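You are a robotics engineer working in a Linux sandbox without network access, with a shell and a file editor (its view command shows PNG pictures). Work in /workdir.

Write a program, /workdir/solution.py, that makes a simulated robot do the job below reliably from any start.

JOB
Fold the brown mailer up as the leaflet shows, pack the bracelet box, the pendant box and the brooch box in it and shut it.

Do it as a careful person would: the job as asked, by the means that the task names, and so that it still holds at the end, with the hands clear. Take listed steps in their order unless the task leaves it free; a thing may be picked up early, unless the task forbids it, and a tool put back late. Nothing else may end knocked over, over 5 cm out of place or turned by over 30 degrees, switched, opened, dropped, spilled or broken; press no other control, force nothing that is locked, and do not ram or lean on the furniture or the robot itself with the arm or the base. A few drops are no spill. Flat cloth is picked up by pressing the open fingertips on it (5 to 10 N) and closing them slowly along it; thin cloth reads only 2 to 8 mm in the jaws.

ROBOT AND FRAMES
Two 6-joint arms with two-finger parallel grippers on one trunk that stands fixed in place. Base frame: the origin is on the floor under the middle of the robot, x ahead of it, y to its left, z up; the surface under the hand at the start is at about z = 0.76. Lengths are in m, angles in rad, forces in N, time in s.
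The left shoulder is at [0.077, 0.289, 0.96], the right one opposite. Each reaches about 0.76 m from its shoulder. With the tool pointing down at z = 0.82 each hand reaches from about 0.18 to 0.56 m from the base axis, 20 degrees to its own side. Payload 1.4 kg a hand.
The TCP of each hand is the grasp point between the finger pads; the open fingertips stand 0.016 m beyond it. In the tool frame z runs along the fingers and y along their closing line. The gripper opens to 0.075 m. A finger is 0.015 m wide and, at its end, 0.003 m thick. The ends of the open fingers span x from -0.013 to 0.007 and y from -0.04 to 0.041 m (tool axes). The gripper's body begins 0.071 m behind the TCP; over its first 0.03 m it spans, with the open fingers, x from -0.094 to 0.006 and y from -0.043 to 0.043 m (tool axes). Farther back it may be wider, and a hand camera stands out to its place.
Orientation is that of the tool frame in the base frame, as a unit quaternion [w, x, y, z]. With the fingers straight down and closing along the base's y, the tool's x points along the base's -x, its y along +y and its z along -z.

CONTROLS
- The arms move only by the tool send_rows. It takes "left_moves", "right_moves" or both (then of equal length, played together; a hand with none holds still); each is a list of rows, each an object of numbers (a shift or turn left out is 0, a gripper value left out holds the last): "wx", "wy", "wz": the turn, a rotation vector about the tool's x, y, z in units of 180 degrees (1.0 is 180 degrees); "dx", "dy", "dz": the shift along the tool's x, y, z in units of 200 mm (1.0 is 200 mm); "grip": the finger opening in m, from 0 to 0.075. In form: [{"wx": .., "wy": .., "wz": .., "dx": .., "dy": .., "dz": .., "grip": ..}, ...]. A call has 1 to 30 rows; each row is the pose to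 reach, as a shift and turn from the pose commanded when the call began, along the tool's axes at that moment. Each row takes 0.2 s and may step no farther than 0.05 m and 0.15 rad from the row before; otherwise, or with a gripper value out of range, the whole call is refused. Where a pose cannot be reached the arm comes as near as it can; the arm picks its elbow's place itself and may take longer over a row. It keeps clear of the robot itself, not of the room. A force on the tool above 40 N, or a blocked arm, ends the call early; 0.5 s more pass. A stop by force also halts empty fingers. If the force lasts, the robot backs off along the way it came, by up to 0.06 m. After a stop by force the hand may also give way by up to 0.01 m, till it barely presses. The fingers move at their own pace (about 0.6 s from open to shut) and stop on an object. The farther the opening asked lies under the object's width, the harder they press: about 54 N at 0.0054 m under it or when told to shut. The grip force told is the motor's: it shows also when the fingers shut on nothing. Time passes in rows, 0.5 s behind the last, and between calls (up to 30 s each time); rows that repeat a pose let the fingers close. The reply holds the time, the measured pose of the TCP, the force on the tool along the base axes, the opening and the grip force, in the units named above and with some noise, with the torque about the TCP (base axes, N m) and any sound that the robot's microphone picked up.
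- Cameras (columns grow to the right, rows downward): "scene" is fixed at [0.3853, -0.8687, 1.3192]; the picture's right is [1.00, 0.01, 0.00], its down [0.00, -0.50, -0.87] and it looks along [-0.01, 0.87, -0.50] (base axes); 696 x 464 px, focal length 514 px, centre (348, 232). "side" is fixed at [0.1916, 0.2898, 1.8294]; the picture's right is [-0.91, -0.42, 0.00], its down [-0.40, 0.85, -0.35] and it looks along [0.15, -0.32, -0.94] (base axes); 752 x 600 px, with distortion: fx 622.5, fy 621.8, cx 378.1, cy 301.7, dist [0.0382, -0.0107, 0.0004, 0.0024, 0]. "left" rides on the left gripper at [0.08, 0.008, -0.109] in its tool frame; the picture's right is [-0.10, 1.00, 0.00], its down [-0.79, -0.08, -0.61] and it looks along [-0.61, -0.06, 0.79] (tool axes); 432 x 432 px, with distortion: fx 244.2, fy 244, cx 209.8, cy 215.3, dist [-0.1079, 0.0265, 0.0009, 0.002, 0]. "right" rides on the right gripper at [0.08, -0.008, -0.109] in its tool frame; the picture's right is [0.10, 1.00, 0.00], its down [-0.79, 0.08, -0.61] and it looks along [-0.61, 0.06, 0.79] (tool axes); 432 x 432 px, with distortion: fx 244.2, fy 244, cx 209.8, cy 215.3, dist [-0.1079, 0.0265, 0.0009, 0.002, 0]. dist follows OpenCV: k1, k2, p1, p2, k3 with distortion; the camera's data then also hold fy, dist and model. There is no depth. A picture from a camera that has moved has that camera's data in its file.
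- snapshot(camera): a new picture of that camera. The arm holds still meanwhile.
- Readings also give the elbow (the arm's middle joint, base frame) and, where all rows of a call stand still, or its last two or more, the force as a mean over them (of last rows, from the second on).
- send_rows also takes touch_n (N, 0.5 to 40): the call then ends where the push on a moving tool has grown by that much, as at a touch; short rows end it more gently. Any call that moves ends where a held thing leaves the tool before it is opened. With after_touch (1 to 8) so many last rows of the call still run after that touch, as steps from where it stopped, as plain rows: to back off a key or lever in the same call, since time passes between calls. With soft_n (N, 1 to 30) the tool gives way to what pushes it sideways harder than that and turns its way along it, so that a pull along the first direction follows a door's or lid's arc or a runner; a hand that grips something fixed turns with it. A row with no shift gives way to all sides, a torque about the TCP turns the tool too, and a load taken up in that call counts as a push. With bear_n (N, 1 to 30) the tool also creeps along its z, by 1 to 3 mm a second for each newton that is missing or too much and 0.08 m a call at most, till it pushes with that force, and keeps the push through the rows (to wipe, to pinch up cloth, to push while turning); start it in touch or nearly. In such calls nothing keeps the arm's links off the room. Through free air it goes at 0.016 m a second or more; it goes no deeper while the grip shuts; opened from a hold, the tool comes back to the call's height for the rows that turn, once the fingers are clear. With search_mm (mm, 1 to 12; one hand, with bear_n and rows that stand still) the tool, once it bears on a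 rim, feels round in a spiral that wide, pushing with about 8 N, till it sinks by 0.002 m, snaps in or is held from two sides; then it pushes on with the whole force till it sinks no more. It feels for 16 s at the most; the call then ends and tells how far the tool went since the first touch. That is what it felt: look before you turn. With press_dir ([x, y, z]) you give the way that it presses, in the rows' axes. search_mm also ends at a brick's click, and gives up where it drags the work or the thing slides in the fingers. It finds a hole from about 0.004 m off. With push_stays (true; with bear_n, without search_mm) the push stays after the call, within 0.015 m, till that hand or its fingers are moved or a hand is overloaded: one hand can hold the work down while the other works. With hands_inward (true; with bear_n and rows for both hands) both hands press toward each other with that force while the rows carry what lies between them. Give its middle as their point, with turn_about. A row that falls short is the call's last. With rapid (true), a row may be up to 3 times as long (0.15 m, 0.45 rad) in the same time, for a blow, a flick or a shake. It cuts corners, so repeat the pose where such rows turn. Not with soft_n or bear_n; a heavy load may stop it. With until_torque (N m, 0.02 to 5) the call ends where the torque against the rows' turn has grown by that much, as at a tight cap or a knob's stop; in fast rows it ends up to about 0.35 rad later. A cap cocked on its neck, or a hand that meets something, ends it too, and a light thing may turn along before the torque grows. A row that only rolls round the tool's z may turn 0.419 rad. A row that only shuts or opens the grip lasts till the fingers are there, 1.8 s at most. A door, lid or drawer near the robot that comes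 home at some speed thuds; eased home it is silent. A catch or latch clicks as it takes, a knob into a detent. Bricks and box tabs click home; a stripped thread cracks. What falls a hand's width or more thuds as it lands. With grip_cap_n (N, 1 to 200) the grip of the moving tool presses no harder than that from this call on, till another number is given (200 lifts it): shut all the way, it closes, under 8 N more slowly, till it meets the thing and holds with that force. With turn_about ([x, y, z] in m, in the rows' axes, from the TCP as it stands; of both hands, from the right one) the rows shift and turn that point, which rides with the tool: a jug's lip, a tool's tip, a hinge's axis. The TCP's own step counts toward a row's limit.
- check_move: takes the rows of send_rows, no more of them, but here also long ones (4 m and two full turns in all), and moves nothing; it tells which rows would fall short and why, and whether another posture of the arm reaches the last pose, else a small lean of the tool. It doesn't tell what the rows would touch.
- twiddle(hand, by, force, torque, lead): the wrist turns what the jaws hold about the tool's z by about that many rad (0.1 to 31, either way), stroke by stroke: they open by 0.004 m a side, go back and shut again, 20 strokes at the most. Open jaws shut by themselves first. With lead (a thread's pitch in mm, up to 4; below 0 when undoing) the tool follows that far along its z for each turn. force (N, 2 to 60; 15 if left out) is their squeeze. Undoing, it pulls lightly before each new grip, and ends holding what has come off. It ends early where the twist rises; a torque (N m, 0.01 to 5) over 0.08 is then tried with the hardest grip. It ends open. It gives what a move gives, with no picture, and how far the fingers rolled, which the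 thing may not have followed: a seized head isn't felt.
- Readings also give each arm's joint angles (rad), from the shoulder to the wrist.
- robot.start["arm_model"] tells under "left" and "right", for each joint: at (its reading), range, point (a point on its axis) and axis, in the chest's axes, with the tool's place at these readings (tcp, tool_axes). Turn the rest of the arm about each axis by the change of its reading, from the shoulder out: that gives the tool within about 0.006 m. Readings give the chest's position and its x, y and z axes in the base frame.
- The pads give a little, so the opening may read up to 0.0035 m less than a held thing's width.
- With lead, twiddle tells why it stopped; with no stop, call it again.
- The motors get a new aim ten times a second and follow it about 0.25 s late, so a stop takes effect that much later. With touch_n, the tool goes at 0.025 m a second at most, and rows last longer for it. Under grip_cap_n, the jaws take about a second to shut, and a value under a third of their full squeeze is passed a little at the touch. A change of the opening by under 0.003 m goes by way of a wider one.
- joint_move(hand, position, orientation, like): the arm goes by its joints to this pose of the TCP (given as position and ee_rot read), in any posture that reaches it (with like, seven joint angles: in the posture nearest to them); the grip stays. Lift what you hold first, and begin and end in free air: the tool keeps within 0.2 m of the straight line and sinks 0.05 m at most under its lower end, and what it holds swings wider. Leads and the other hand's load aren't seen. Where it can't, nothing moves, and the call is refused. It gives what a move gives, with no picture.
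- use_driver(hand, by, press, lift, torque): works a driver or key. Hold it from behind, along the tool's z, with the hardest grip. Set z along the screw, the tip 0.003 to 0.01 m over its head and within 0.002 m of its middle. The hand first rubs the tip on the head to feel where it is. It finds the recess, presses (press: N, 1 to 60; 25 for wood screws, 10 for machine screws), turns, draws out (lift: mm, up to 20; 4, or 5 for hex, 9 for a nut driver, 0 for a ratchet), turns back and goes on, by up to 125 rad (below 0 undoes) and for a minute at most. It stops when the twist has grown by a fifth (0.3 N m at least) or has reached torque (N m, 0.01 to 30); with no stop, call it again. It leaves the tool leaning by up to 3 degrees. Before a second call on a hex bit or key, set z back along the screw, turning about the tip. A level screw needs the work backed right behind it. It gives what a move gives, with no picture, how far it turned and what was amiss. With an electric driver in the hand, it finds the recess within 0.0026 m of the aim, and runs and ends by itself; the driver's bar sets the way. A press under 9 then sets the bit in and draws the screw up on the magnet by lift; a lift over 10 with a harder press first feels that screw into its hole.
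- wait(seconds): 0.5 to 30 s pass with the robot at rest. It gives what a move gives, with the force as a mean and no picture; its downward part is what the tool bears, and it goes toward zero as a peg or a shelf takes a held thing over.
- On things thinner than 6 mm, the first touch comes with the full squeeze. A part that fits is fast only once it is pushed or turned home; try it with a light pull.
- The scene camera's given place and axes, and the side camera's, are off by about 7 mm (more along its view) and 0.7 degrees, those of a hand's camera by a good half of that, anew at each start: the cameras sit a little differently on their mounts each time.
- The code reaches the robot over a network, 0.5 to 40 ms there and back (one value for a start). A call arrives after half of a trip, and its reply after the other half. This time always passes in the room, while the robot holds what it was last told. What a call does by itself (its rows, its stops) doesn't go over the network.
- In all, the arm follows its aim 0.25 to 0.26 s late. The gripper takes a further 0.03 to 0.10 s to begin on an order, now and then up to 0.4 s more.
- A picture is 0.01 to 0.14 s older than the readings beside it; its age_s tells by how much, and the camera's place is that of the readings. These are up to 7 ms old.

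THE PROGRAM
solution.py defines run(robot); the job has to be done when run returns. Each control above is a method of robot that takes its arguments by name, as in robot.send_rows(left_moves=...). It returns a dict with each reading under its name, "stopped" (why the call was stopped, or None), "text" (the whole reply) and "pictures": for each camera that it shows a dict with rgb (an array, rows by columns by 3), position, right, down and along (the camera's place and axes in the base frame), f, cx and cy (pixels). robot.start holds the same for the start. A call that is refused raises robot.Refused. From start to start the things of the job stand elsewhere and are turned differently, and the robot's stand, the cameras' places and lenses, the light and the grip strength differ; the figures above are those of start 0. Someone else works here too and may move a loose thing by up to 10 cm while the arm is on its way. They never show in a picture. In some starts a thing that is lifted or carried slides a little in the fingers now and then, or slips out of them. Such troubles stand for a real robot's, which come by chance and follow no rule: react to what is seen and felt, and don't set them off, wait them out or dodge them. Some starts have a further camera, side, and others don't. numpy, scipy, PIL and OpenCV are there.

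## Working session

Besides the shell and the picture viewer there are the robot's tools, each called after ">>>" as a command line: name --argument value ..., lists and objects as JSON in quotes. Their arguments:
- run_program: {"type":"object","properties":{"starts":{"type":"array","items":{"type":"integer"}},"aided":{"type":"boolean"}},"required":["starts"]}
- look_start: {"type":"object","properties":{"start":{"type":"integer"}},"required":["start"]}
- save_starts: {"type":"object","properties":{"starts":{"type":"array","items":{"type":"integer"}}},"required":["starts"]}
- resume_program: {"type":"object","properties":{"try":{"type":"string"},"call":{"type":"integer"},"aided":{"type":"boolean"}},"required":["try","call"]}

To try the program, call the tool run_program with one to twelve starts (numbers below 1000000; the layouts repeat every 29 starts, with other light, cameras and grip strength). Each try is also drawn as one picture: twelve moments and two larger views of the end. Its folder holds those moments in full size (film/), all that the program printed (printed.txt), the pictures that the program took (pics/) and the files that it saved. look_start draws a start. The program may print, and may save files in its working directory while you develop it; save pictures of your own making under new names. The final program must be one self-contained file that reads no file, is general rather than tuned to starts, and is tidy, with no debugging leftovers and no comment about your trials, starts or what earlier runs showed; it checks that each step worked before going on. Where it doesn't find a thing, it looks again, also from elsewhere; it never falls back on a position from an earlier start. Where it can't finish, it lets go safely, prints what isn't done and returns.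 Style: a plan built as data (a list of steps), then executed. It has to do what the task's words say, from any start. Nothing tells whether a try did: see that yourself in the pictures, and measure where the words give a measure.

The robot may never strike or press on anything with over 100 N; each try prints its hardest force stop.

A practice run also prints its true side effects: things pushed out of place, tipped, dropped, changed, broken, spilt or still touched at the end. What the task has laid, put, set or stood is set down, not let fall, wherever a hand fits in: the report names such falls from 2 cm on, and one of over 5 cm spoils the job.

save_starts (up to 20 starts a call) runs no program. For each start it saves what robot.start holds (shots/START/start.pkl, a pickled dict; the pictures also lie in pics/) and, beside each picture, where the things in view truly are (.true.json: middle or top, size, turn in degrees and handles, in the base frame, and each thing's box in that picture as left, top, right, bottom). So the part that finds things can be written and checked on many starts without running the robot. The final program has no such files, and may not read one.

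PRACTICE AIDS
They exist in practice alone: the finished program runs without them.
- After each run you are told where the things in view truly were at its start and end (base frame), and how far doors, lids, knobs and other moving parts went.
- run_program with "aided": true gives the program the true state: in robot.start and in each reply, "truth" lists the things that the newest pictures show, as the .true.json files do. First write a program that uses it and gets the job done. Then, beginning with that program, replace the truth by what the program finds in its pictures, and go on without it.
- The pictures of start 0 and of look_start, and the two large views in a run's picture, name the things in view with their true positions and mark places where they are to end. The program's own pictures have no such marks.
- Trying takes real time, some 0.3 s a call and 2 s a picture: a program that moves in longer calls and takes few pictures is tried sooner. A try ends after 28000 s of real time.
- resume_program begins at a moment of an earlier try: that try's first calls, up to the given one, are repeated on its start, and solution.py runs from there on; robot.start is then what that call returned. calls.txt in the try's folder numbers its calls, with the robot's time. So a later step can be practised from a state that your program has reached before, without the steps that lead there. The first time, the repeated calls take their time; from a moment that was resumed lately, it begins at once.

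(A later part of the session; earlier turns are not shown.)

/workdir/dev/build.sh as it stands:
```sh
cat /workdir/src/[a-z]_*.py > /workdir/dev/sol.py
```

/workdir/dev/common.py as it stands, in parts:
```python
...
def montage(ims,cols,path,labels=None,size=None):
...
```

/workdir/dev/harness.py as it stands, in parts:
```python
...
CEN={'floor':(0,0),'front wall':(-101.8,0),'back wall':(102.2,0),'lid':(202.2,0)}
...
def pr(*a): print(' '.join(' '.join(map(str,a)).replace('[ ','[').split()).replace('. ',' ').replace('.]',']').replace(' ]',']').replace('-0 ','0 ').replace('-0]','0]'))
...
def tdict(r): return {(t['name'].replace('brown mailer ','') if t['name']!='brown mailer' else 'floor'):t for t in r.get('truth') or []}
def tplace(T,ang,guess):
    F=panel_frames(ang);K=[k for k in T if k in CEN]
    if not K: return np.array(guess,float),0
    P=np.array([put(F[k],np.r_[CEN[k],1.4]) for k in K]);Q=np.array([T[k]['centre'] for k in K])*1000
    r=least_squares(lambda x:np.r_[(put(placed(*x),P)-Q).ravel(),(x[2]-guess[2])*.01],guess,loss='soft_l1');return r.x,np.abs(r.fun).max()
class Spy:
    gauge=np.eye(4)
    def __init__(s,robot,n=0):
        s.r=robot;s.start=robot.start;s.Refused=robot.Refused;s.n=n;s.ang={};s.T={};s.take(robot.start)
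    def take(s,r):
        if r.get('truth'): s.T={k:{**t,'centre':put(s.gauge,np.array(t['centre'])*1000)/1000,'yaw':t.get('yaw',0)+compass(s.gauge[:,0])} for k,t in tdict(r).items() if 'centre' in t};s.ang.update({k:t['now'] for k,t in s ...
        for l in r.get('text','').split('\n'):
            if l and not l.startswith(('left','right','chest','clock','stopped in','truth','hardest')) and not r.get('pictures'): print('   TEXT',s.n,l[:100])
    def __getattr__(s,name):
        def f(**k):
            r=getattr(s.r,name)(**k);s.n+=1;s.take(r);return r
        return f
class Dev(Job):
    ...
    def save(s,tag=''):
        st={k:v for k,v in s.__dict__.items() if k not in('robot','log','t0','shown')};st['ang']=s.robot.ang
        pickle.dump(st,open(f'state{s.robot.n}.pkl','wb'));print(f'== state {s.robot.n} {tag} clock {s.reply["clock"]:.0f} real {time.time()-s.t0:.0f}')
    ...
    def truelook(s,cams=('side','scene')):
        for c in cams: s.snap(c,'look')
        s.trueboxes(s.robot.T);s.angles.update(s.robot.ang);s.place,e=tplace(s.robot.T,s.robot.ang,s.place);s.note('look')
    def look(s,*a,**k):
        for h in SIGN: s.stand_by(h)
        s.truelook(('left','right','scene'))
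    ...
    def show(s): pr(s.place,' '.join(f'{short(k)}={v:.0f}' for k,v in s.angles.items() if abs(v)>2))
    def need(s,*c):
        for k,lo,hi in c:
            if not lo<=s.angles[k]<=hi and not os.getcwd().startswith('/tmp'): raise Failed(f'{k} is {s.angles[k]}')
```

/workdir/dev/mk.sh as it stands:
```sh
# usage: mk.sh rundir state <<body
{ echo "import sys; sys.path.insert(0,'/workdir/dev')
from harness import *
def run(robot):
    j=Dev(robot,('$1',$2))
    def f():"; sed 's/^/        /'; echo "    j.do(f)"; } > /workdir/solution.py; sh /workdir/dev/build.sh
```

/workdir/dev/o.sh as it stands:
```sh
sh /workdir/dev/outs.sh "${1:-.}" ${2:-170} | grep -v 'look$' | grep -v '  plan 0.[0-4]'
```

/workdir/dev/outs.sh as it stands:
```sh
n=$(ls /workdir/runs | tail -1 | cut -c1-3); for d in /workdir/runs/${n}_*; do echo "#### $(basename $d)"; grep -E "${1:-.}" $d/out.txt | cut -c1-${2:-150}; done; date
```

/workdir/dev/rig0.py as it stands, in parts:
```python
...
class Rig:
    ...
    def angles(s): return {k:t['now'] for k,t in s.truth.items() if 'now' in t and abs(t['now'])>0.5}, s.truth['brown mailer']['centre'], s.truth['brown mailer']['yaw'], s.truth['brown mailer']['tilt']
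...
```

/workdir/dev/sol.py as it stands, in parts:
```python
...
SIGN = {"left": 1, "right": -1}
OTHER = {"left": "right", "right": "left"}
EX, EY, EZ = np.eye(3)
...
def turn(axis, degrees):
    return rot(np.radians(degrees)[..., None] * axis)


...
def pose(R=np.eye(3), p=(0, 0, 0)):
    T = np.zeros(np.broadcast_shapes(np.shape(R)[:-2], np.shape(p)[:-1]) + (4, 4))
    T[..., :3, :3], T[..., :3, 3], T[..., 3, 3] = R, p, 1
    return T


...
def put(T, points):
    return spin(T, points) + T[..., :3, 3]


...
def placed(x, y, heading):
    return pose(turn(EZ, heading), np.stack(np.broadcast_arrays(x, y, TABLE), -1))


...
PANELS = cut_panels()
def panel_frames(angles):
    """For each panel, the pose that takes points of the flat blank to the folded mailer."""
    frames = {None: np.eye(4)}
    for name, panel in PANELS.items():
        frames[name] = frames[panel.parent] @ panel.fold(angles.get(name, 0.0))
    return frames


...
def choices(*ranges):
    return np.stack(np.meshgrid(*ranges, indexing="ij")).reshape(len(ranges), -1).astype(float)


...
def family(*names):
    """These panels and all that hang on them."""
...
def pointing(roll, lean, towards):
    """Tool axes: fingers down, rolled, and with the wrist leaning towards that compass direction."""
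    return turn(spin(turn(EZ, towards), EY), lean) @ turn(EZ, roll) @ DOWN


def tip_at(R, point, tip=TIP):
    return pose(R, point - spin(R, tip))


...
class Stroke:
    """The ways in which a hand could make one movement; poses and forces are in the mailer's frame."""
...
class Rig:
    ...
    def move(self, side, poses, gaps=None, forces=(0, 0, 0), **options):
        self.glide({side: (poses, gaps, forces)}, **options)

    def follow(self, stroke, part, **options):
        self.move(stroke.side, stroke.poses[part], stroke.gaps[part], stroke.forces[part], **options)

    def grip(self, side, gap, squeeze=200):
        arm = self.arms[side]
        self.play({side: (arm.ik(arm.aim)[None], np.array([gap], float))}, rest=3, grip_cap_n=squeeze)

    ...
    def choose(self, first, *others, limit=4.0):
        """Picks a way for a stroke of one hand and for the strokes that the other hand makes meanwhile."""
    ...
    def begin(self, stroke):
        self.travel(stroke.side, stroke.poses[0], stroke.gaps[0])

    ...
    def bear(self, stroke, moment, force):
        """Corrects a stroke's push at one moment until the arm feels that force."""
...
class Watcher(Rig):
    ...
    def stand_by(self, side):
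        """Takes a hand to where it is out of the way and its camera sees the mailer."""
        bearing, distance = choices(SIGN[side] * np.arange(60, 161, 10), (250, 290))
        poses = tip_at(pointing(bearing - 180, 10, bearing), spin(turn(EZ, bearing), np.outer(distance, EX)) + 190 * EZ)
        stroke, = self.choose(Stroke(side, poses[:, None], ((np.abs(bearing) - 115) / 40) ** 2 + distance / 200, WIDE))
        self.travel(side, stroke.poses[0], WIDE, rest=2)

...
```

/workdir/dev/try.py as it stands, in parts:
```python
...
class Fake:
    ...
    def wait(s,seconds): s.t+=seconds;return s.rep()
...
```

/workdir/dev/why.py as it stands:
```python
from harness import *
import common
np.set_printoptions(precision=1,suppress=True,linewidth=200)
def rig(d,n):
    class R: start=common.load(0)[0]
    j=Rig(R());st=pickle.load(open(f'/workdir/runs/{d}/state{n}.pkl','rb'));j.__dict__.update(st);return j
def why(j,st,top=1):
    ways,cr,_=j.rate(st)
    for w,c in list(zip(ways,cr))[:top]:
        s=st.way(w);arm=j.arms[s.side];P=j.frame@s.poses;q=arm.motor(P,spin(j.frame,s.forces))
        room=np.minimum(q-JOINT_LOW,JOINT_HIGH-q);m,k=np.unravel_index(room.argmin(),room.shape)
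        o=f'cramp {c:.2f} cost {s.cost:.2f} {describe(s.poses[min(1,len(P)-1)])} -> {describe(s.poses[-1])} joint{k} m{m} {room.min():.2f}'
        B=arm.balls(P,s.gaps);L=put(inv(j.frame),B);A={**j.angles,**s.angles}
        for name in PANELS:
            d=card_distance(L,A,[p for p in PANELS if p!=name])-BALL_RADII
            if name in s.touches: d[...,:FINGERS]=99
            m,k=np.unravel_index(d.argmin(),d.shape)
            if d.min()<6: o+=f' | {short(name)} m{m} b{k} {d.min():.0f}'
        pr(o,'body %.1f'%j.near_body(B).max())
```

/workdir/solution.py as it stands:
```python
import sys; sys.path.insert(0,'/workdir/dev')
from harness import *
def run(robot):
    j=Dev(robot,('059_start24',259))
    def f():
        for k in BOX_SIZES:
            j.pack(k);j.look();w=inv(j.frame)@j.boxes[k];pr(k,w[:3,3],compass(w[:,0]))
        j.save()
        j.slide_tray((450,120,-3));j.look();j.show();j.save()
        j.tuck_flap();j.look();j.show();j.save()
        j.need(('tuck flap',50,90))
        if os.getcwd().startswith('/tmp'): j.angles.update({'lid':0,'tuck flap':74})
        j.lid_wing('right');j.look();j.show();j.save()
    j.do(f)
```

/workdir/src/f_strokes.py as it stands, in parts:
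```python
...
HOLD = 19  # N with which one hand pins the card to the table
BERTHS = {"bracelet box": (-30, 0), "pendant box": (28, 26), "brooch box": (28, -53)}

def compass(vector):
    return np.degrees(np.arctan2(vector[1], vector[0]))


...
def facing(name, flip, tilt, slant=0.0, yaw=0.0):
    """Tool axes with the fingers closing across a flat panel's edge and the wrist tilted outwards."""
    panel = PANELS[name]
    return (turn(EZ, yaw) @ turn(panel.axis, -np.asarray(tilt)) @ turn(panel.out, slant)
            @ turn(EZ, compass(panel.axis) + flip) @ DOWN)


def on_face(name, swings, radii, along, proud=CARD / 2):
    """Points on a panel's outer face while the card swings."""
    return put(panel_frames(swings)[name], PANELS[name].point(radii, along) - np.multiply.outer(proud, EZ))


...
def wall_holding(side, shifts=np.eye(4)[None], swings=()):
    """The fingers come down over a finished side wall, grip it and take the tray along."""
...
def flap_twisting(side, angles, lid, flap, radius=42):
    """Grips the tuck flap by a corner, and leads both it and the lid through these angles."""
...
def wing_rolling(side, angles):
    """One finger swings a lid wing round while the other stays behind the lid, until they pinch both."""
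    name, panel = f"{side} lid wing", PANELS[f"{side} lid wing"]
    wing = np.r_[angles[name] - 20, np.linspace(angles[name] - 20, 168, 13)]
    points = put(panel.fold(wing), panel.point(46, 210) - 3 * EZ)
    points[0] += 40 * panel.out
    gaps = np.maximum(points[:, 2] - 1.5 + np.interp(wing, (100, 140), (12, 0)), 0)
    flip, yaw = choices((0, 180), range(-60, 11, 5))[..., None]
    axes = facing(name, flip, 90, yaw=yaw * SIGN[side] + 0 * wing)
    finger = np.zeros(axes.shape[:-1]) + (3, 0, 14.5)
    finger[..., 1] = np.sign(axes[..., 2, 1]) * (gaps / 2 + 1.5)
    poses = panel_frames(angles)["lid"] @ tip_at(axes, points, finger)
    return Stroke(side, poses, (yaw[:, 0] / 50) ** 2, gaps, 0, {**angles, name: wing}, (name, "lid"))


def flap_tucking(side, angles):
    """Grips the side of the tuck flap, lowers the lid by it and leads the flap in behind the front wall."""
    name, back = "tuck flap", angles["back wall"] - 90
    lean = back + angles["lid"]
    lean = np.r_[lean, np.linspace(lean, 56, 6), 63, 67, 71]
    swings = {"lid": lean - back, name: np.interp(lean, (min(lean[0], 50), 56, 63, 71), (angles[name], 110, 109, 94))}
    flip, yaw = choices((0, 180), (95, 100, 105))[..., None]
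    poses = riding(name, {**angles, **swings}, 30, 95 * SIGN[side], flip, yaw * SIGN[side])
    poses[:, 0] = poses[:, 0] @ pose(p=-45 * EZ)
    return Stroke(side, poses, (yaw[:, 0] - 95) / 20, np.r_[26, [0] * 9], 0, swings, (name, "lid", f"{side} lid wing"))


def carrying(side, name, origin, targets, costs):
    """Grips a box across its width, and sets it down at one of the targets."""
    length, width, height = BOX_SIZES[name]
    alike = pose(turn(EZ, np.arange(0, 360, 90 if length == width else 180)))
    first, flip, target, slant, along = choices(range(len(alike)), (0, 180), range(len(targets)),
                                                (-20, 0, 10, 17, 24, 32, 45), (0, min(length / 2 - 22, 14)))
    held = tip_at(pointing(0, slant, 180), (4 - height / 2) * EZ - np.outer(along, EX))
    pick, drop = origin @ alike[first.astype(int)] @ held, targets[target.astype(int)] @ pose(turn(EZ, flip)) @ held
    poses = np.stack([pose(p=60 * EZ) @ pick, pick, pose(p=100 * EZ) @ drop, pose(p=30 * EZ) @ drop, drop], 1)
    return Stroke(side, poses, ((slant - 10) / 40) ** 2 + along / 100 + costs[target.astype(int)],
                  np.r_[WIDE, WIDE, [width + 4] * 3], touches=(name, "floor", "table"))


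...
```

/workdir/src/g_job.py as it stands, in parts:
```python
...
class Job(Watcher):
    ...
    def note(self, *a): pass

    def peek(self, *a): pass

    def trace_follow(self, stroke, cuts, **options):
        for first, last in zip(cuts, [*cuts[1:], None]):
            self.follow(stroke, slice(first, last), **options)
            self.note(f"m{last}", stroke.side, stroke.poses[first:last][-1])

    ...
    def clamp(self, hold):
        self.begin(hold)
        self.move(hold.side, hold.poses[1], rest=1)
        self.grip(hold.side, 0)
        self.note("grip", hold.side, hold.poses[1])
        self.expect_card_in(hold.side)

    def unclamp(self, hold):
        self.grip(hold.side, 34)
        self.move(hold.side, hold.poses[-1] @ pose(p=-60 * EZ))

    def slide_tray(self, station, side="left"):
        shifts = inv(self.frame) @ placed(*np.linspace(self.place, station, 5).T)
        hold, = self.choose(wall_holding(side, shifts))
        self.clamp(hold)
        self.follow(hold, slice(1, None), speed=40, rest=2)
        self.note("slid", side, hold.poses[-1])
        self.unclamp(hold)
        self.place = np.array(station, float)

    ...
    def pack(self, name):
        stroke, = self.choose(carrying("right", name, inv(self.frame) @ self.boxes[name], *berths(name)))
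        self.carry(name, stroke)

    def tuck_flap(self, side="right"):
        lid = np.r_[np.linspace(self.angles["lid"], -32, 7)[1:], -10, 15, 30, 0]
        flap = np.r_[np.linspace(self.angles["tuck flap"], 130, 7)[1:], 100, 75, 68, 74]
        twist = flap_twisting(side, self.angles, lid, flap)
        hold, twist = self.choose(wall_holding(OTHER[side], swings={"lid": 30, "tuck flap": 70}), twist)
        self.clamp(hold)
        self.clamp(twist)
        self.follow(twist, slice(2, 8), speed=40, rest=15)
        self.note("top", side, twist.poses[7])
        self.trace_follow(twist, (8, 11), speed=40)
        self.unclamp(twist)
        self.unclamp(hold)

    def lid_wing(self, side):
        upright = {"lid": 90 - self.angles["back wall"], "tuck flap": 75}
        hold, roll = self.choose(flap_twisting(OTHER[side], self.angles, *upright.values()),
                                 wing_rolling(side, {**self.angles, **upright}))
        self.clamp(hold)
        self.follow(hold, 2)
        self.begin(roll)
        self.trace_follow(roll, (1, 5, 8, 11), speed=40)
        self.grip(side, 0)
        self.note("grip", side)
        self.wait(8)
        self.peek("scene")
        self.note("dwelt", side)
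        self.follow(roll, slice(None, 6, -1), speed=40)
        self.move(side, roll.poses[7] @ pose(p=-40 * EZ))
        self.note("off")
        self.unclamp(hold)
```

```bash
cd /workdir; python3 - <<'E'
p='src/f_strokes.py';s=open(p).read()
a=s.index('def flap_tucking');b=s.index('def carrying')
s=s[:a]+'''def flap_tucking(side, angles):
    """Grips the side of the tuck flap, lowers the lid by it and leads the flap in behind the front wall."""
    name, back = "tuck flap", angles["back wall"] - 90
    lean = back + angles["lid"]
    lean = np.r_[lean, np.linspace(lean, 56, 6), 63, 67, 71]
    swings = {"lid": lean - back, name: np.r_[angles[name], np.linspace(angles[name], 110, 6), 109, 101, 94]}
    flip, yaw, twist = choices((0, 180), (95, 100, 105), (0, 8, 16, 24))[..., None]
    frames = panel_frames({**angles, **swings})[name]
    point = PANELS[name].point(30, 95 * SIGN[side])
    poses = frames @ tip_at(turn(PANELS[name].axis, twist * np.r_[1, 1, .7, .4, .1, [0] * 5])
                            @ facing(name, flip, 90, yaw=yaw * SIGN[side]), point, PAD)
    poses[:, 0] = poses[:, 0] @ pose(p=-45 * EZ)
    return Stroke(side, poses, ((yaw - 95) / 20 + (twist / 20) ** 2)[:, 0], np.r_[30, [0] * 9], 0, swings,
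                  (name, "lid", f"{side} lid wing"))


'''+s[b:]
open(p,'w').write(s)
p='src/g_job.py';s=open(p).read()
a=s.index('    def tuck_flap');b=s.index('        self.clamp(hold)',a)
s=s[:a]+'''    def tuck_flap(self, side="right"):
        lid = np.r_[np.linspace(self.angles["lid"], -30, 7)[1:], -20, -8, 0, -12]
        flap = np.r_[np.linspace(self.angles["tuck flap"], 124, 7)[1:], 100, 75, 68, 70]
        twist = flap_twisting(side, self.angles, lid, flap)
        hold, twist = self.choose(wall_holding(OTHER[side], swings={"lid": 2, "tuck flap": 70}), twist)
'''+s[b:]
s=s.replace('''"tuck flap": 75}''','''"tuck flap": self.angles["tuck flap"] - 4}''')
s+='''
    def tuck_in(self, side="right"):
        tuck, = self.choose(flap_tucking(side, self.angles))
        self.clamp(tuck)
        for moment in range(2, 10):
            self.follow(tuck, moment, speed=30)
            self.peek("scene")
            self.note(f"m{moment}", side, tuck.poses[moment])
        self.grip(side, 9)
        self.move(side, tuck.poses[-1] @ pose(p=-45 * EZ), speed=30)
        self.peek("scene")
        self.note("off")
'''
open(p,'w').write(s)
E
sh dev/mk.sh 059_start24 259 <<'E'
dry=os.getcwd().startswith('/tmp')
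for k in BOX_SIZES:
    j.pack(k);j.look();w=inv(j.frame)@j.boxes[k];pr(k,w[:3,3].round(1),round(compass(w[:,0])))
j.save()
j.slide_tray((420,110,1));j.look();j.show();j.save()
j.tuck_flap();j.look();j.show();j.save()
j.need(('tuck flap',50,90))
if dry: j.angles.update({'lid':-15,'tuck flap':70})
j.lid_wing('right');j.look();j.show();j.save()
j.need(('right lid wing',70,120))
if dry: j.angles.update({'lid':-10,'tuck flap':70,'right lid wing':92})
j.lid_wing('left');j.look();j.show();j.save()
j.need(('left lid wing',85,120),('right lid wing',85,120))
if dry: j.angles.update({'lid':-10,'tuck flap':70,'right lid wing':92,'left lid wing':92})
j.tuck_in();j.look();j.show();j.save()
E
python3 dev/try.py 24 | grep -v '^\[\|=='
```

```text
  plan 2.90 3.30 r r82 l32 t-98 @[-169 -339    4]
bracelet box [-30 0 14.4] 90
  plan 1.20 2.00 r r55 l32 t-125 @[ -75 -404    4]
pendant box [28 26 17.7] 90
  plan 1.19 1.40 r r58 l24 t-122 @[ 142 -277    4]
brooch box [28 -53 15.1] 0
  plan 0.00 0.00 l r0 l0 t-180 @[-26 105  41]
  plan 0.07 0.57 l r0 l30 t-180 @[-16 105  44] | r r55 l90 t-90 @[170 -62 212]
  plan 0.46 0.46 l r-120 l71 t114 @[ 92  55 214] | r r90 l90 t-90 @[  92 -137  145]
  plan 0.77 1.58 r r124 l73 t-115 @[ 80 -55 215] | l r90 l45 t90 @[ 90 139 144]
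FAILED 373 there is no room for the hands ['tuck_in', 'choose', 'choose']
end clock 223 real 7 cpu 7
 robot time 226
```

>>> resume_program --try "059_start24" --call 259 --aided true

```text
start 24: the program ran to its end; ended at 797 s after 141 calls; force stops 0; side effects: none; picture: runs/061_start24/film.png
truly, at the start (base frame, m): brown mailer middle [0.396, 0.149, 0.761], turned -69.0 degrees; bracelet box middle [0.24, -0.19, 0.769], turned 79.0 degrees; brown mailer inside top [0.399, 0.151, 0.763], turned -69.0 degrees; pendant box middle [0.34, -0.249, 0.769], turned 52.0 degrees; brooch box middle [0.554, -0.144, 0.769], turned -35.0 degrees; brown mailer front wall middle [0.3, 0.114, 0.761], turned to 0.0 degrees (shut 90.0, open 0.0); brown mailer right front ear middle [0.349, -0.012, 0.761], turned to -0.0 degrees (shut 90.0, open 0.0); brown mailer left front ear middle [0.254, 0.241, 0.761], turned to -0.0 degrees (shut 90.0, open 0.0); brown mailer right outer wall middle [0.446, 0.015, 0.761], turned to 0.0 degrees (shut 90.0, open 0.0); brown mailer left outer wall middle [0.345, 0.284, 0.761], turned to 0.0 degrees (shut 90.0, open 0.0); brown mailer right wall top middle [0.46, -0.022, 0.761], turned to 0.0 degrees (shut 90.0, open 0.0); brown mailer left wall top middle [0.331, 0.321, 0.761], turned to 0.0 degrees (shut 90.0, open 0.0); brown mailer right inner wall middle [0.473, -0.058, 0.761], turned to 0.0 degrees (shut 90.0, open 0.0); brown mailer back wall middle [0.491, 0.185, 0.761], turned to -0.0 degrees (shut 90.0, open 0.0); brown mailer left inner wall middle [0.318, 0.357, 0.761], turned to 0.0 degrees (shut 90.0, open 0.0); brown mailer right back ear middle [0.537, 0.058, 0.761], turned to 0.0 degrees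 (shut 90.0, open 0.0)
truly, at the end (base frame, m): brown mailer middle [0.418, 0.127, 0.761], turned -88.0 degrees; bracelet box middle [0.406, 0.131, 0.772], turned 90.0 degrees; brown mailer inside top [0.422, 0.128, 0.763], turned -88.0 degrees; pendant box middle [0.456, 0.157, 0.772], turned 92.0 degrees; brooch box middle [0.457, 0.068, 0.772], turned 92.0 degrees; brown mailer left lid wing middle [0.419, 0.219, 0.868], turned to 103.0 degrees (shut 90.0, open 0.0); brown mailer left wall top middle [0.414, 0.233, 0.833], turned to 76.5 degrees (shut 90.0, open 0.0); brown mailer right lid wing middle [0.425, 0.037, 0.868], turned to 102.8 degrees (shut 90.0, open 0.0); brown mailer left front ear middle [0.374, 0.231, 0.799], turned to 89.6 degrees (shut 90.0, open 0.0); brown mailer right wall top middle [0.421, 0.022, 0.833], turned to 80.8 degrees (shut 90.0, open 0.0); brown mailer right front ear middle [0.381, 0.021, 0.799], turned to 89.6 degrees (shut 90.0, open 0.0); brown mailer tuck flap middle [0.372, 0.126, 0.925], turned to 69.5 degrees (shut 90.0, open 0.0); brown mailer left outer wall middle [0.414, 0.236, 0.797], turned to 89.8 degrees (shut 90.0, open 0.0); brown mailer left inner wall middle [0.414, 0.229, 0.799], turned to 102.7 degrees (shut 90.0, open 0.0); brown mailer right outer wall middle [0.421, 0.019, 0.797], turned to 89.7 degrees (shut 90.0, open 0.0); brown mailer right inner wall middle [0.421, 0.026, 0.799], turned to 98.6 degrees (shut 90.0, open 0.0)
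truly, parts that move: brown mailer front wall turns from 90 (shut) to 0 (open) degrees: 0 at the start, 0 to 88.3 on the way, 84.1 at the end; brown mailer right front ear turns from 90 (shut) to 0 (open) degrees: -0 at the start, -0 to 89.6 on the way, 89.6 at the end; brown mailer left front ear turns from 90 (shut) to 0 (open) degrees: -0 at the start, -0 to 90 on the way, 89.6 at the end; brown mailer right outer wall turns from 90 (shut) to 0 (open) degrees: 0 at the start, 0 to 89.7 on the way, 89.7 at the end; brown mailer left outer wall turns from 90 (shut) to 0 (open) degrees: 0 at the start, 0 to 90.3 on the way, 89.8 at the end; brown mailer right wall top turns from 90 (shut) to 0 (open) degrees: 0 at the start, 0 to 80.8 on the way, 80.8 at the end; brown mailer left wall top turns from 90 (shut) to 0 (open) degrees: 0 at the start, 0 to 78.9 on the way, 76.5 at the end; brown mailer right inner wall turns from 90 (shut) to 0 (open) degrees: 0 at the start, 0 to 99.3 on the way, 98.6 at the end
/workdir/dev/harness.py:13: RuntimeWarning: invalid value encountered in arccos
  z=T[:3,2];lean=np.degrees(np.arccos(-z[2]));tw=compass(-z);R=turn(spin(turn(EZ,tw),EY),-lean)@T[:3,:3]
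```

```bash
cd /workdir; sh dev/o.sh | sed 's/ lfe=.*low=9[0-9]//; s/ rfe=.*row=9[0-9]//'
```

```text
#### 061_start24
  plan 2.90 3.30 r r82 l32 t-98 @[-169 -339    4]
262 grip r tip[-170 -341 3] F[0 0 0] gap 40.4 lag[-0.6 -2.1 -0.2] fw=88.3 rfe=89.6 lfe=89.6 row=89.7 low=89.7 rwt=80.0 lwt=78.9 riw=99.3 bw=85.3 liw=100.4 rbe=89.6 lbe=89
265 grip down r tip[-31 -1 7] F[1 1 -2] gap 40.4 lag[-0.8 -0.6 -1.6] off[-3.2 -0.6 -0.7]
273 look fw=86.9 l=-28.6
bracelet box [-24.5 3 12] 93
  plan 3.55 4.19 r r57 l32 t-123 @[ -56 -405    4]
276 grip r tip[-57 -406 3] F[0 0 0] gap 52.0 lag[-1.3 -1 -0.2]
279 grip down r tip[31 13 11] F[-1 0 -2] gap 52.0 lag[2 1.4 0.4]
287 look bw=83.9
pendant box [26.1 29.8 12] 89
290 grip r tip[145 -272 2] F[0 0 -1] gap 52.0 lag[-0.4 -1.8 -1.6]
293 grip down r tip[27 -60 13] F[0 1 -9] gap 52.0 lag[-1.5 -1.9 2.2]
brooch box [29.3 -57.2 12] 90
== state 301  clock 608 real 155
304 grip l tip[-27 105 42] F[0 0 -1] gap 8.4 lag[-0.9 0 0.9] liw=101.7
305 slid l tip[-34 75 42] F[0 -2 -3] gap 8.4 lag[-0.6 2.2 0.9] off[ 1.2 -24.8 4.4]
312 look lwt=77.6
[420.4 114.9 0.9] fw=87 bw=84 l=-28 lwt=78 liw=102 llw=3 rwt=80 riw=99
== state 312  clock 624 real 184
315 grip l tip[-17 105 44] F[0 0 -1] gap 8.8 lag[-1.1 0.3 0.2] liw=102.5
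318 grip r tip[169 -62 211] F[1 1 -1] gap 2.0 lag[-1 0.4 -2.1] tf=0.8
320 top r tip[109 -61 179] F[1 1 -2] gap 2.0 lag[-0.7 0.8 1.3] tf=123.3
321 m11 r tip[53 -62 219] F[-2 -1 0] gap 2.0 lag[1.8 0.5 -1.1] l=-1.3 tf=69.9
322 mNone r tip[82 -63 219] F[1 1 -1] gap 2.0 lag[0.4 -0.5 -1.6] l=-12.4 tf=70.8
331 look l=-15.5 tf=69.3
[419.9 115.1 0.6] fw=87 bw=84 l=-16 tf=69 lwt=77 liw=102 llw=3 rwt=80 riw=99
== state 331  clock 664 real 294
334 grip l tip[97 56 214] F[0 0 0] gap 2.0 lag[-0.8 0.4 0.8]
337 m5 r tip[ 76 -139 141] F[-2 2 0] lag[3.5 -2.1 -3.7] l=-5.2 rlw=12.2 tf=75.4 off[-23.3 -0.3 0.1]
338 m8 r tip[ 66 -113 141] F[-2 3 1] lag[6.3 -2.9 -3.6] l=-18.0 rlw=41.8 tf=85.8 off[-49.3 1.2 -0.2] e7 TILT 2
339 m11 r tip[60 -76 141] F[1 4 -1] lag[2.4 -2.5 -3.6] rlw=121.0 tf=87.1 off[-44.5 7.7 1.9] e6 TILT 2
340 mNone r tip[75 -59 141] F[-1 11 -1] gap 14.4 lag[5.9 -8.2 -3.1] l=-12.4 rlw=172.0 tf=85.8 off[-30 13.2 3.5] e10 TILT 3
341 grip r tip[79 -60 140] F[-4 13 -1] gap 5.6 l=23.4 tf=69.5 off[1.7 18 -1.6] e36 TILT 22
343 dwelt r tip[79 -60 140] F[-4 14 -2] gap 5.2 off[2.7 18.2 -1.6] e36 TILT 21
345 off l=0.4 rlw=103.1 tf=70.7 off[-8.6 3.2 -0.3]
352 look tf=69.5
[411.2 118 -0.2] fw=87 bw=84 tf=70 lwt=77 liw=102 llw=3 rwt=80 riw=99 rlw=103
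== state 352  clock 712 real 429
  plan 1.56 2.37 r r-50 l77 t-117 @[ 56 -54 215] | l r90 l45 t90 @[ 91 139 143]
355 grip r tip[55 -53 215] F[0 1 -1] gap 2.0 lag[-0.7 1 -0.4] tf=70.3
358 m5 l tip[73 138 143] F[-3 -1 -1] lag[2.2 0.7 -0.2] llw=26.4 l=4.6 tf=67.3 off[-2.7 1.3 0.5]
359 m8 l tip[62 113 141] F[-2 -3 1] lag[2.4 2.8 -2.3] llw=70.7 off[-6.7 1.3 1.4]
360 m11 l tip[55 76 141] F[0 -2 0] lag[-2.2 2.2 -2.5] llw=119.8 l=3.3 tf=68.6 off[-4.2 1.2 0.2]
361 mNone l tip[68 54 141] F[2 -1 0] lag[-0.5 2.6 -2.9] llw=168.2 l=1.8 tf=69.8 off[-6.2 0.6 0.3]
362 grip l tip[68 54 141] F[1 -3 0] gap 8.0 llw=172.0 l=3.6 tf=67.9 off[-4.8 0.1 1]
364 dwelt l tip[68 54 141] F[1 -3 0] gap 8.0 off[-5 0 1]
366 off llw=103.4 off[-3.8 0.6 0.5]
[407.4 118.7 0.3] fw=87 bw=84 l=3 tf=68 lwt=77 liw=102 llw=103 rwt=80 riw=99 rlw=103
== state 373  clock 767 real 569
376 grip r tip[45 -76 212] F[1 1 0] gap 2.0 lag[-1.3 -0.5 -1.9] l=6.1 tf=85.0 off[10.4 4.5 5.7] e10 TILT 4
378 m2 r tip[18 -76 199] F[0 1 0] gap 2.0 lag[0.1 -0.1 -2.3] l=19.6 off[10.3 5.8 5.1] e9 TILT 3
380 m3 r tip[-6 -75 181] F[-2 1 0] gap 2.0 lag[0.6 0.1 -2.1] bw=86.7 l=30.4 tf=86.2 off[11.1 7.1 5.2] e8 TILT 2
382 m4 r tip[-25 -76 159] F[-1 -1 0] gap 2.0 lag[-0.6 -0.3 -1.5] rwt=80.8 riw=98.6 bw=91.1 l=38.0 tf=88.8 off[12.4 7.7 4.7] e8 TILT 2
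384 m5 r tip[-38 -76 136] F[-1 -1 -2] gap 2.0 lag[-1.1 -0.2 0.4] l=50.0 tf=93.9 off[11.7 8.2 4.7] e12 TILT 3
386 m6 r tip[-45 -75 113] F[0 -1 -1] gap 2.0 lag[-2.9 0.8 1.8] l=60.6 tf=102.4 off[9.1 9.1 3.3] e15 TILT 4
388 m7 r tip[-50 -75 98] F[0 0 -1] gap 2.0 lag[-2.6 0.3 1.2] l=68.0 off[8.4 8 2.1] e15 TILT 4
390 m8 r tip[-52 -75 93] F[0 0 -2] gap 2.0 lag[1 0.8 3.9] tf=101.0 off[8.1 9.5 1.6] e10 TILT 3
392 m9 r tip[-55 -74 87] F[0 1 -2] gap 2.0 lag[3.3 1.3 5.8] fw=84.1 l=68.7 tf=99.1 off[7.5 10.8 1.3] e4 TILT 1
395 off l=37.0 tf=69.5 off[8.9 10.3 1.7]
400 look lwt=76.5
[415.9 129.1 2.2] fw=84 bw=91 l=37 tf=70 lwt=76 liw=103 llw=103 rwt=81 riw=99 rlw=103
== state 400  clock 797 real 653
end clock 797 real 653 cpu 9
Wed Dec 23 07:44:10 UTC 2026
```

```bash
cd /workdir/dev; sed -i 's/np.arccos(-z\[2\])/np.arccos(np.clip(-z[2],-1,1))/' harness.py; cat > crop.py <<'E'
import sys
from common import *
run=sorted(glob.glob('/workdir/runs/'+sys.argv[1]+'*'))[-1];x0,y0,w=map(int,sys.argv[2].split(','));lo,hi=map(int,sys.argv[3].split(':'))
fs=[f for f in sorted(glob.glob(run+'/pics/*_scene.png'))][lo:hi or None]
montage([cv2.imread(f)[y0:y0+w,x0:x0+w,::-1] for f in fs],4,'a.png',[f[-13:-10] for f in fs],(300,300))
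E
python3 crop.py 061 290,165,150 -8:0
```

```text
(no output)
```

View /workdir/tmp/a.png

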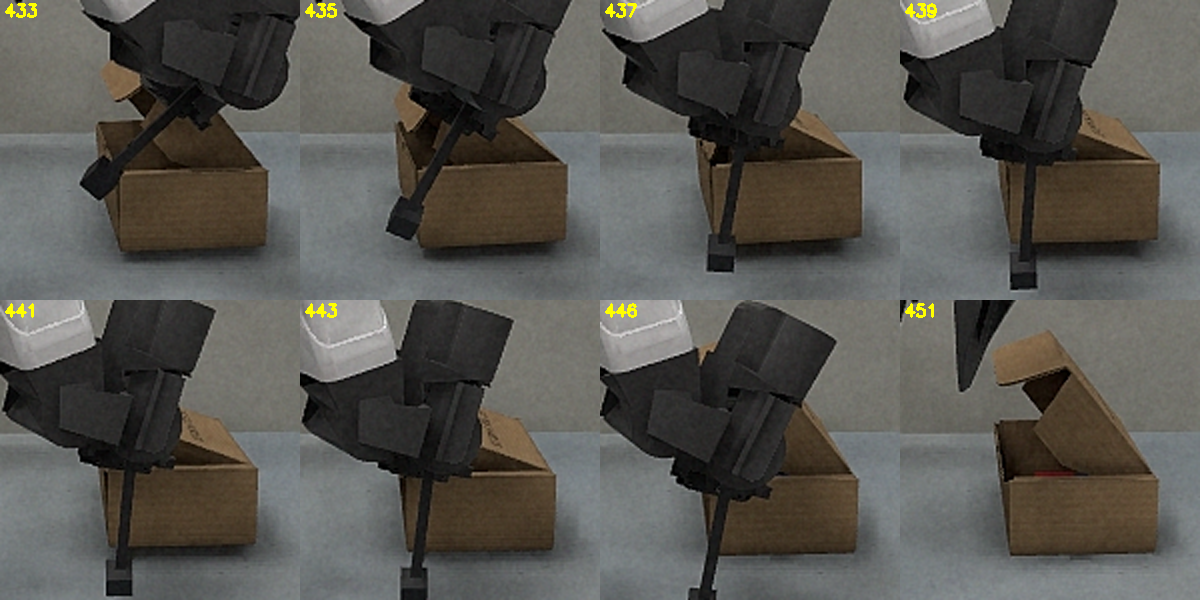

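```bash
cd /workdir; python3 - <<'E'
p='src/f_strokes.py';s=open(p).read()
s=s.replace('''"pendant box": (28, 26), "brooch box": (28, -53)''','''"pendant box": (28, 29), "brooch box": (28, -46)''')
s=s.replace("56, 6), 63, 67, 71]","56, 6), 60, 64, 67]").replace("110, 6), 109, 101, 94]","112, 6), 112, 108, 102]").replace("(95, 100, 105), (0, 8","(98, 102, 106), (0, 8").replace("((yaw - 95) / 20 + (twist","((yaw - 98) / 20 + (twist")
s=s.replace("np.linspace(angles[name] - 20, 168, 13)","np.linspace(angles[name] - 20, 167, 13)").replace("panel.point(46, 210)","panel.point(46, 216)")
a=s.index('def carrying')
s=s[:a]+'''def lid_pressing(side, angles):
    """Shut fingertips come down on the half-shut lid and press it home."""
    swings = {"lid": np.array([67, 67, 74, 82, 91]) + 90 - angles["back wall"], "tuck flap": 92}
    points = on_face("lid", {**angles, **swings}, 90, 35 * SIGN[side], 2.5)
    points[0] += 30 * EZ
    roll, lean, towards = choices(range(-135, 181, 45), (0, 15, 30), range(0, 360, 30))[..., None]
    return Stroke(side, tip_at(pointing(roll, lean, towards), points), (lean[:, 0] / 50) ** 2, 0,
                  np.outer((0, -2, -3, -3, -7), EZ), swings, ("lid",))


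'''+s[a:]
open(p,'w').write(s)
p='src/g_job.py';s=open(p).read()
s=s[:s.index('    def lid_wing')]+'''    def lid_wing(self, side):
        upright = {"lid": 91 - self.angles["back wall"], "tuck flap": self.angles["tuck flap"] - 6}
        hold, roll = self.choose(flap_twisting(OTHER[side], self.angles, *upright.values()),
                                 wing_rolling(side, {**self.angles, **upright}))
        self.clamp(hold)
        self.bear(hold, 2, -7 * EZ)
        self.note("held", hold.side, hold.poses[2])
        self.begin(roll)
        self.trace_follow(roll, (1, 8), speed=40)
        self.wait(4)
        self.note("dwelt", side)
        self.follow(roll, slice(None, 6, -1), speed=40)
        self.move(side, roll.poses[7] @ pose(p=-40 * EZ))
        self.move(hold.side, hold.poses[2])
        self.note("off")
        self.unclamp(hold)

    def tuck_in(self, side="right"):
        tuck, = self.choose(flap_tucking(side, self.angles))
        press, = self.choose(lid_pressing(OTHER[side], self.angles))
        self.clamp(tuck)
        self.trace_follow(tuck, (2, 7), speed=30)
        self.angles.update({name: swing[-1] for name, swing in tuck.angles.items()})
        self.begin(press)
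        self.follow(press, 1, speed=30, rest=2)
        self.note("held", press.side, press.poses[1])
        self.grip(side, 9)
        self.move(side, tuck.poses[-1] @ pose(p=-45 * EZ), speed=30)
        self.note("off")
        self.trace_follow(press, (2, 3, 4), speed=25, rest=2)
        self.wait(4)
        self.note("pressed", press.side, press.poses[-1])
        self.move(press.side, pose(p=40 * EZ) @ press.poses[-1], speed=30)
        self.note("off")
        self.angles["lid"] = 90
'''
open(p,'w').write(s)
E
sh dev/mk.sh 061_start24 331 <<'E'
dry=os.getcwd().startswith('/tmp')
j.lid_wing('right');j.look();j.show();j.save()
j.need(('right lid wing',70,120))
if dry: j.angles.update({'lid':0,'tuck flap':70,'right lid wing':92})
j.lid_wing('left');j.look();j.show();j.save()
j.need(('left lid wing',85,120),('right lid wing',85,120))
if dry: j.angles.update({'lid':3,'tuck flap':70,'right lid wing':98,'left lid wing':98})
j.slide_tray((430,140,-10));j.look();j.show();j.save()
j.tuck_in();j.look();j.show();j.wait(20);j.look();j.show();j.save()
E
python3 dev/try.py 24 | grep -v '^\[\|=='; cat > dev/o.sh <<'E'
sh /workdir/dev/outs.sh "${1:-.}" 400 | grep -v 'look$' | grep -v '  plan 0.[0-4]' | sed -E 's/ [lr](fe|be|ow)=(89|90)[.0-9]*//g' | cut -c1-${2:-170}
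E
```

```text
  plan 1.73 1.73 l r-119 l70 t113 @[ 98  55 213] | r r91 l90 t-90 @[  92 -137  151]
  plan 1.19 2.19 r r-50 l77 t-117 @[ 58 -54 215] | l r90 l40 t91 @[ 90 139 150]
  plan 0.00 0.79 l r0 l40 t-180 @[-28 105  45]
FAILED 380 there is no room for the hands ['tuck_in', 'choose', 'choose']
end clock 104 real 5 cpu 5
 robot time 107
```

>>> resume_program --try "061_start24" --call 331 --aided true

```text
start 24: the program ran to its end; ended at 722 s after 25 calls; force stops 0; side effects: none; picture: runs/062_start24/film.png
truly, at the start (base frame, m): brown mailer middle [0.396, 0.149, 0.761], turned -69.0 degrees; bracelet box middle [0.24, -0.19, 0.769], turned 79.0 degrees; brown mailer inside top [0.399, 0.151, 0.763], turned -69.0 degrees; pendant box middle [0.34, -0.249, 0.769], turned 52.0 degrees; brooch box middle [0.554, -0.144, 0.769], turned -35.0 degrees; brown mailer front wall middle [0.3, 0.114, 0.761], turned to 0.0 degrees (shut 90.0, open 0.0); brown mailer right front ear middle [0.349, -0.012, 0.761], turned to -0.0 degrees (shut 90.0, open 0.0); brown mailer left front ear middle [0.254, 0.241, 0.761], turned to -0.0 degrees (shut 90.0, open 0.0); brown mailer right outer wall middle [0.446, 0.015, 0.761], turned to 0.0 degrees (shut 90.0, open 0.0); brown mailer left outer wall middle [0.345, 0.284, 0.761], turned to 0.0 degrees (shut 90.0, open 0.0); brown mailer right wall top middle [0.46, -0.022, 0.761], turned to 0.0 degrees (shut 90.0, open 0.0); brown mailer left wall top middle [0.331, 0.321, 0.761], turned to 0.0 degrees (shut 90.0, open 0.0); brown mailer right inner wall middle [0.473, -0.058, 0.761], turned to 0.0 degrees (shut 90.0, open 0.0); brown mailer back wall middle [0.491, 0.185, 0.761], turned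 to -0.0 degrees (shut 90.0, open 0.0); brown mailer left inner wall middle [0.318, 0.357, 0.761], turned to 0.0 degrees (shut 90.0, open 0.0); brown mailer right back ear middle [0.537, 0.058, 0.761], turned to 0.0 degrees (shut 90.0, open 0.0)
truly, at the end (base frame, m): brown mailer middle [0.386, 0.101, 0.761], turned -62.0 degrees; bracelet box middle [0.367, 0.105, 0.772], turned 115.0 degrees; brown mailer inside top [0.39, 0.102, 0.763], turned -62.0 degrees; pendant box middle [0.406, 0.147, 0.772], turned 118.0 degrees; brooch box middle [0.449, 0.063, 0.772], turned 117.0 degrees; brown mailer tuck flap middle [0.412, 0.114, 0.975], turned to 56.1 degrees (shut 90.0, open 0.0); brown mailer right lid wing middle [0.467, 0.031, 0.894], turned to 85.4 degrees (shut 90.0, open 0.0); brown mailer lid middle [0.444, 0.131, 0.897], turned to 12.6 degrees (shut 90.0, open 0.0); brown mailer left lid wing middle [0.385, 0.24, 0.897], turned to 3.3 degrees (shut 90.0, open 0.0); brown mailer right wall top middle [0.435, 0.007, 0.833], turned to 80.6 degrees (shut 90.0, open 0.0); brown mailer right back ear middle [0.47, 0.026, 0.798], turned to 89.6 degrees (shut 90.0, open 0.0); brown mailer back wall middle [0.448, 0.133, 0.797], turned to 84.5 degrees (shut 90.0, open 0.0); brown mailer left wall top middle [0.338, 0.194, 0.833], turned to 76.8 degrees (shut 90.0, open 0.0); brown mailer right inner wall middle [0.433, 0.011, 0.799], turned to 98.8 degrees (shut 90.0, open 0.0); brown mailer right outer wall middle [0.437, 0.004, 0.797], turned to 89.6 degrees (shut 90.0, open 0.0); brown mailer left outer wall middle [0.336, 0.197, 0.797], turned to 89.7 degrees (shut 90.0, open 0.0)
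truly, parts that move: brown mailer front wall turns from 90 (shut) to 0 (open) degrees: 0 at the start, 0 to 88.3 on the way, 86.9 at the end; brown mailer right front ear turns from 90 (shut) to 0 (open) degrees: -0 at the start, -0 to 89.6 on the way, 89.6 at the end; brown mailer left front ear turns from 90 (shut) to 0 (open) degrees: -0 at the start, -0 to 89.9 on the way, 89.6 at the end; brown mailer right outer wall turns from 90 (shut) to 0 (open) degrees: 0 at the start, 0 to 89.7 on the way, 89.6 at the end; brown mailer left outer wall turns from 90 (shut) to 0 (open) degrees: 0 at the start, 0 to 90.2 on the way, 89.7 at the end; brown mailer right wall top turns from 90 (shut) to 0 (open) degrees: 0 at the start, 0 to 80.6 on the way, 80.6 at the end; brown mailer left wall top turns from 90 (shut) to 0 (open) degrees: 0 at the start, 0 to 78.9 on the way, 76.8 at the end; brown mailer right inner wall turns from 90 (shut) to 0 (open) degrees: 0 at the start, 0 to 99.3 on the way, 98.8 at the end
```

```bash
cd /workdir; sh dev/o.sh
```

```text
#### 062_start24
  plan 1.73 1.73 l r-119 l70 t113 @[ 98  55 213] | r r91 l90 t-90 @[  92 -137  151]
334 grip l tip[98 55 214] F[-1 0 0] gap 2.0 lag[-0.2 0.3 0.2] fw=86.9 rwt=80.2 lwt=76.9 riw=99.1 bw=84.1 liw=102.4 llw=3.4 l=-16.0 tf=69.9
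339 held l tip[46 58 210] F[-1 1 -6] gap 2.0 lag[2.4 3 -5.1] l=-4.8 tf=75.1 off[-20.8 -0.3 1]
341 m8 r tip[ 60 -113 148] F[0 2 0] lag[1.8 -1.6 -2.3] rlw=66.7 off[-21 -0.3 1.1]
342 mNone r tip[76 -59 144] F[-1 11 1] lag[8.7 -8 -6.6] l=-14.6 rlw=172.0 tf=84.1 off[-30.3 8.3 5.4] TILT 1
343 dwelt r tip[76 -59 144] F[-1 11 0] off[-30.8 8.5 5.5]
346 off rlw=100.2 tf=81.9 off[-41.8 2.1 0.3] e3 TILT 1
353 look rlw=85.4 tf=69.2 e27
[384.8 101.2 27.8] fw=87 bw=85 l=-15 tf=69 lwt=77 liw=102 llw=3 rwt=81 riw=99 rlw=85
== state 353  clock 712 real 130
  plan 2.38 3.02 r r-60 l71 t-114 @[ 93 -54 215] | l r90 l50 t91 @[ 89 139 150]
356 grip r tip[92 -53 213] F[1 0 0] gap 0.0 lag[-0.4 1 -2.2] l=12.6 tf=56.1
FAILED 356 the right hand has no card between its fingers ['lid_wing', 'clamp', 'expect_card_in']
end clock 722 real 149 cpu 5
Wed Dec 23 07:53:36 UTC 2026
```

```bash
cd /workdir; python3 - <<'E'
p='src/f_strokes.py';s=open(p).read()
s=s.replace("panel.point(46, 216)","panel.point(46, 199)")
open(p,'w').write(s)
p='src/g_job.py';s=open(p).read()
a=s.index('    def tuck_flap');b=s.index('    def tuck_in')
s=s[:a]+'''    def tuck_flap(self, side="right"):
        """Twists the flap far over, then bends the lid forward by it, so that the lid springs back upright."""
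        upright = 90 - self.angles["back wall"]
        lid = np.r_[np.linspace(self.angles["lid"], upright - 36, 7)[1:], upright + np.array([-25, -10, 10, 29, 15, 0])]
        flap = np.r_[np.linspace(self.angles["tuck flap"], 124, 7)[1:], 95, 76, 85, 88, 80, 70]
        hold, twist = self.choose(wall_holding(OTHER[side], swings={"lid": 0, "tuck flap": 76}),
                                  flap_twisting(side, self.angles, lid, flap))
        self.clamp(hold)
        self.clamp(twist)
        self.follow(twist, slice(2, 8), speed=40, rest=15)
        self.note("top", side, twist.poses[7])
        self.follow(twist, slice(8, 10), speed=40)
        self.angles.update({"lid": lid[7], "tuck flap": flap[7]})
        self.unclamp(hold)
        self.stand_by(hold.side)
        self.follow(twist, slice(10, 12), speed=40, rest=10)
        self.note("forward", side, twist.poses[11])
        self.follow(twist, slice(12, None), speed=40)
        self.unclamp(twist)
        self.angles.update({"lid": lid[-1], "tuck flap": flap[-1]})

    def lid_wing(self, side):
        """One hand bears down on the upright lid through its flap while the other rolls a wing over."""
        lid = 90 - self.angles["back wall"]
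        upright = {"lid": lid, "tuck flap": self.angles["tuck flap"] + .5 * (lid - self.angles["lid"])}
        hold, roll = self.choose(flap_twisting(OTHER[side], self.angles, *upright.values()),
                                 wing_rolling(side, {**self.angles, **upright}))
        self.clamp(hold)
        self.move(hold.side, hold.poses[2], forces=-6 * EZ, speed=30, rest=2)
        self.angles.update(upright)
        self.note("held", hold.side, hold.poses[2])
        self.begin(roll)
        self.trace_follow(roll, (1, 8), speed=40)
        self.wait(4)
        self.note("dwelt", side)
        self.follow(roll, slice(None, 7, -1), speed=40)
        self.move(side, pose(p=np.outer((25, 60), SIGN[side] * EY)) @ roll.poses[8])
        self.move(hold.side, hold.poses[2])
        self.note("off")
        self.unclamp(hold)
        self.angles[f"{side} lid wing"] = 98

'''+s[b:]
open(p,'w').write(s)
p='dev/harness.py';s=open(p).read()
a=s.index('def tplace');b=s.index('class Spy')
s=s[:a]+'''def tplace(T,ang,guess):
    K=[k for k in T if k in CEN]
    if not K: return np.array(guess,float),0
    Q=np.array([T[k]['centre'] for k in K])*1000;free=[k for k in PANELS if k!='floor' and k not in T and family(k)&set(K)]
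    def f(x):
        F=panel_frames({**ang,**dict(zip(free,x[3:]))});return np.r_[(put(placed(*x[:3]),np.array([put(F[k],np.r_[CEN[k],1.4]) for k in K]))-Q).ravel(),(x[2:]-x0[2:])*.01]
    x0=np.r_[guess,[ang.get(k,0) for k in free]];r=least_squares(f,x0,loss='soft_l1',max_nfev=30);ang.update({k:round(v,1) for k,v in zip(free,r.x[3:])});return r.x[:3],np.abs(r.fun).max()
'''+s[b:]
open(p,'w').write(s)
E
sh dev/build.sh; cd dev; cat > q.py <<'E'
from why import *
j=rig('061_start24',373);j.boxes={}
for pl in (430,140,-10),(420,110,0):
    j.place=np.array(pl,float);why(j,flap_tucking('right',j.angles),2);why(j,lid_pressing('left',j.angles))
E
python3 q.py
```

```text
cramp 0.00 cost 0.64 r0 l91 t-82 @[47 -75 214] -> r80 l82 t-88 @[-53 -75 89] joint5 m0 0.21 body 0.0
cramp 0.00 cost 0.84 r4 l92 t-78 @[46 -76 214] -> r81 l78 t-88 @[-53 -76 88] joint5 m0 0.15 body 0.0
cramp 0.00 cost 0.00 r45 l0 t-180 @[-8 35 109] -> r45 l0 t-180 @[-17 35 73] joint3 m0 0.30 body 0.0
cramp 0.71 cost 0.64 r0 l91 t-82 @[47 -75 214] -> r80 l82 t-88 @[-53 -75 89] joint5 m0 0.04 body 0.0
cramp 0.21 cost 1.44 r8 l90 t-82 @[47 -75 214] -> r80 l82 t-88 @[-53 -75 89] joint4 m0 0.08 body 0.0
cramp 0.00 cost 0.00 r0 l0 t-180 @[-8 35 109] -> r0 l0 t-180 @[-17 35 73] joint3 m0 0.27 body 0.0
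```

```bash
cd /workdir; sed -i "s/        s.trueboxes(s.robot.T);s.angles.update(s.robot.ang);/        if os.getcwd().startswith('\/tmp'): return\n        s.trueboxes(s.robot.T);tplace(s.robot.T,s.robot.ang,s.place);s.angles.update(s.robot.ang);/" dev/harness.py; sh dev/mk.sh 061_start24 312 <<'E'
j.tuck_flap();j.look();j.show();j.save()
j.need(('tuck flap',50,90))
j.lid_wing('right');j.look();j.show();j.save()
j.need(('right lid wing',70,120))
j.lid_wing('left');j.look();j.show();j.save()
j.need(('left lid wing',85,120),('right lid wing',85,120))
j.tuck_in();j.look();j.show();j.wait(20);j.look();j.show();j.save()
E
python3 dev/try.py 24 | grep -v '^\[\|=='
```

```text
  plan 1.90 2.45 l r0 l30 t-180 @[-16 105  44] | r r53 l94 t-93 @[171 -64 215]
  plan 0.01 0.02 l r-134 l80 t118 @[ 45  55 212] | r r90 l85 t-90 @[  94 -137  133]
  plan 0.19 1.19 r r-46 l80 t-118 @[ 43 -54 213] | l r90 l40 t90 @[ 91 139 132]
  plan 0.21 0.85 r r4 l91 t-82 @[ 42 -75 212]
  plan 0.00 0.00 l r-0 l0 t-180 @[ -8  35 109]
end clock 200 real 6 cpu 6
 robot time 203
```

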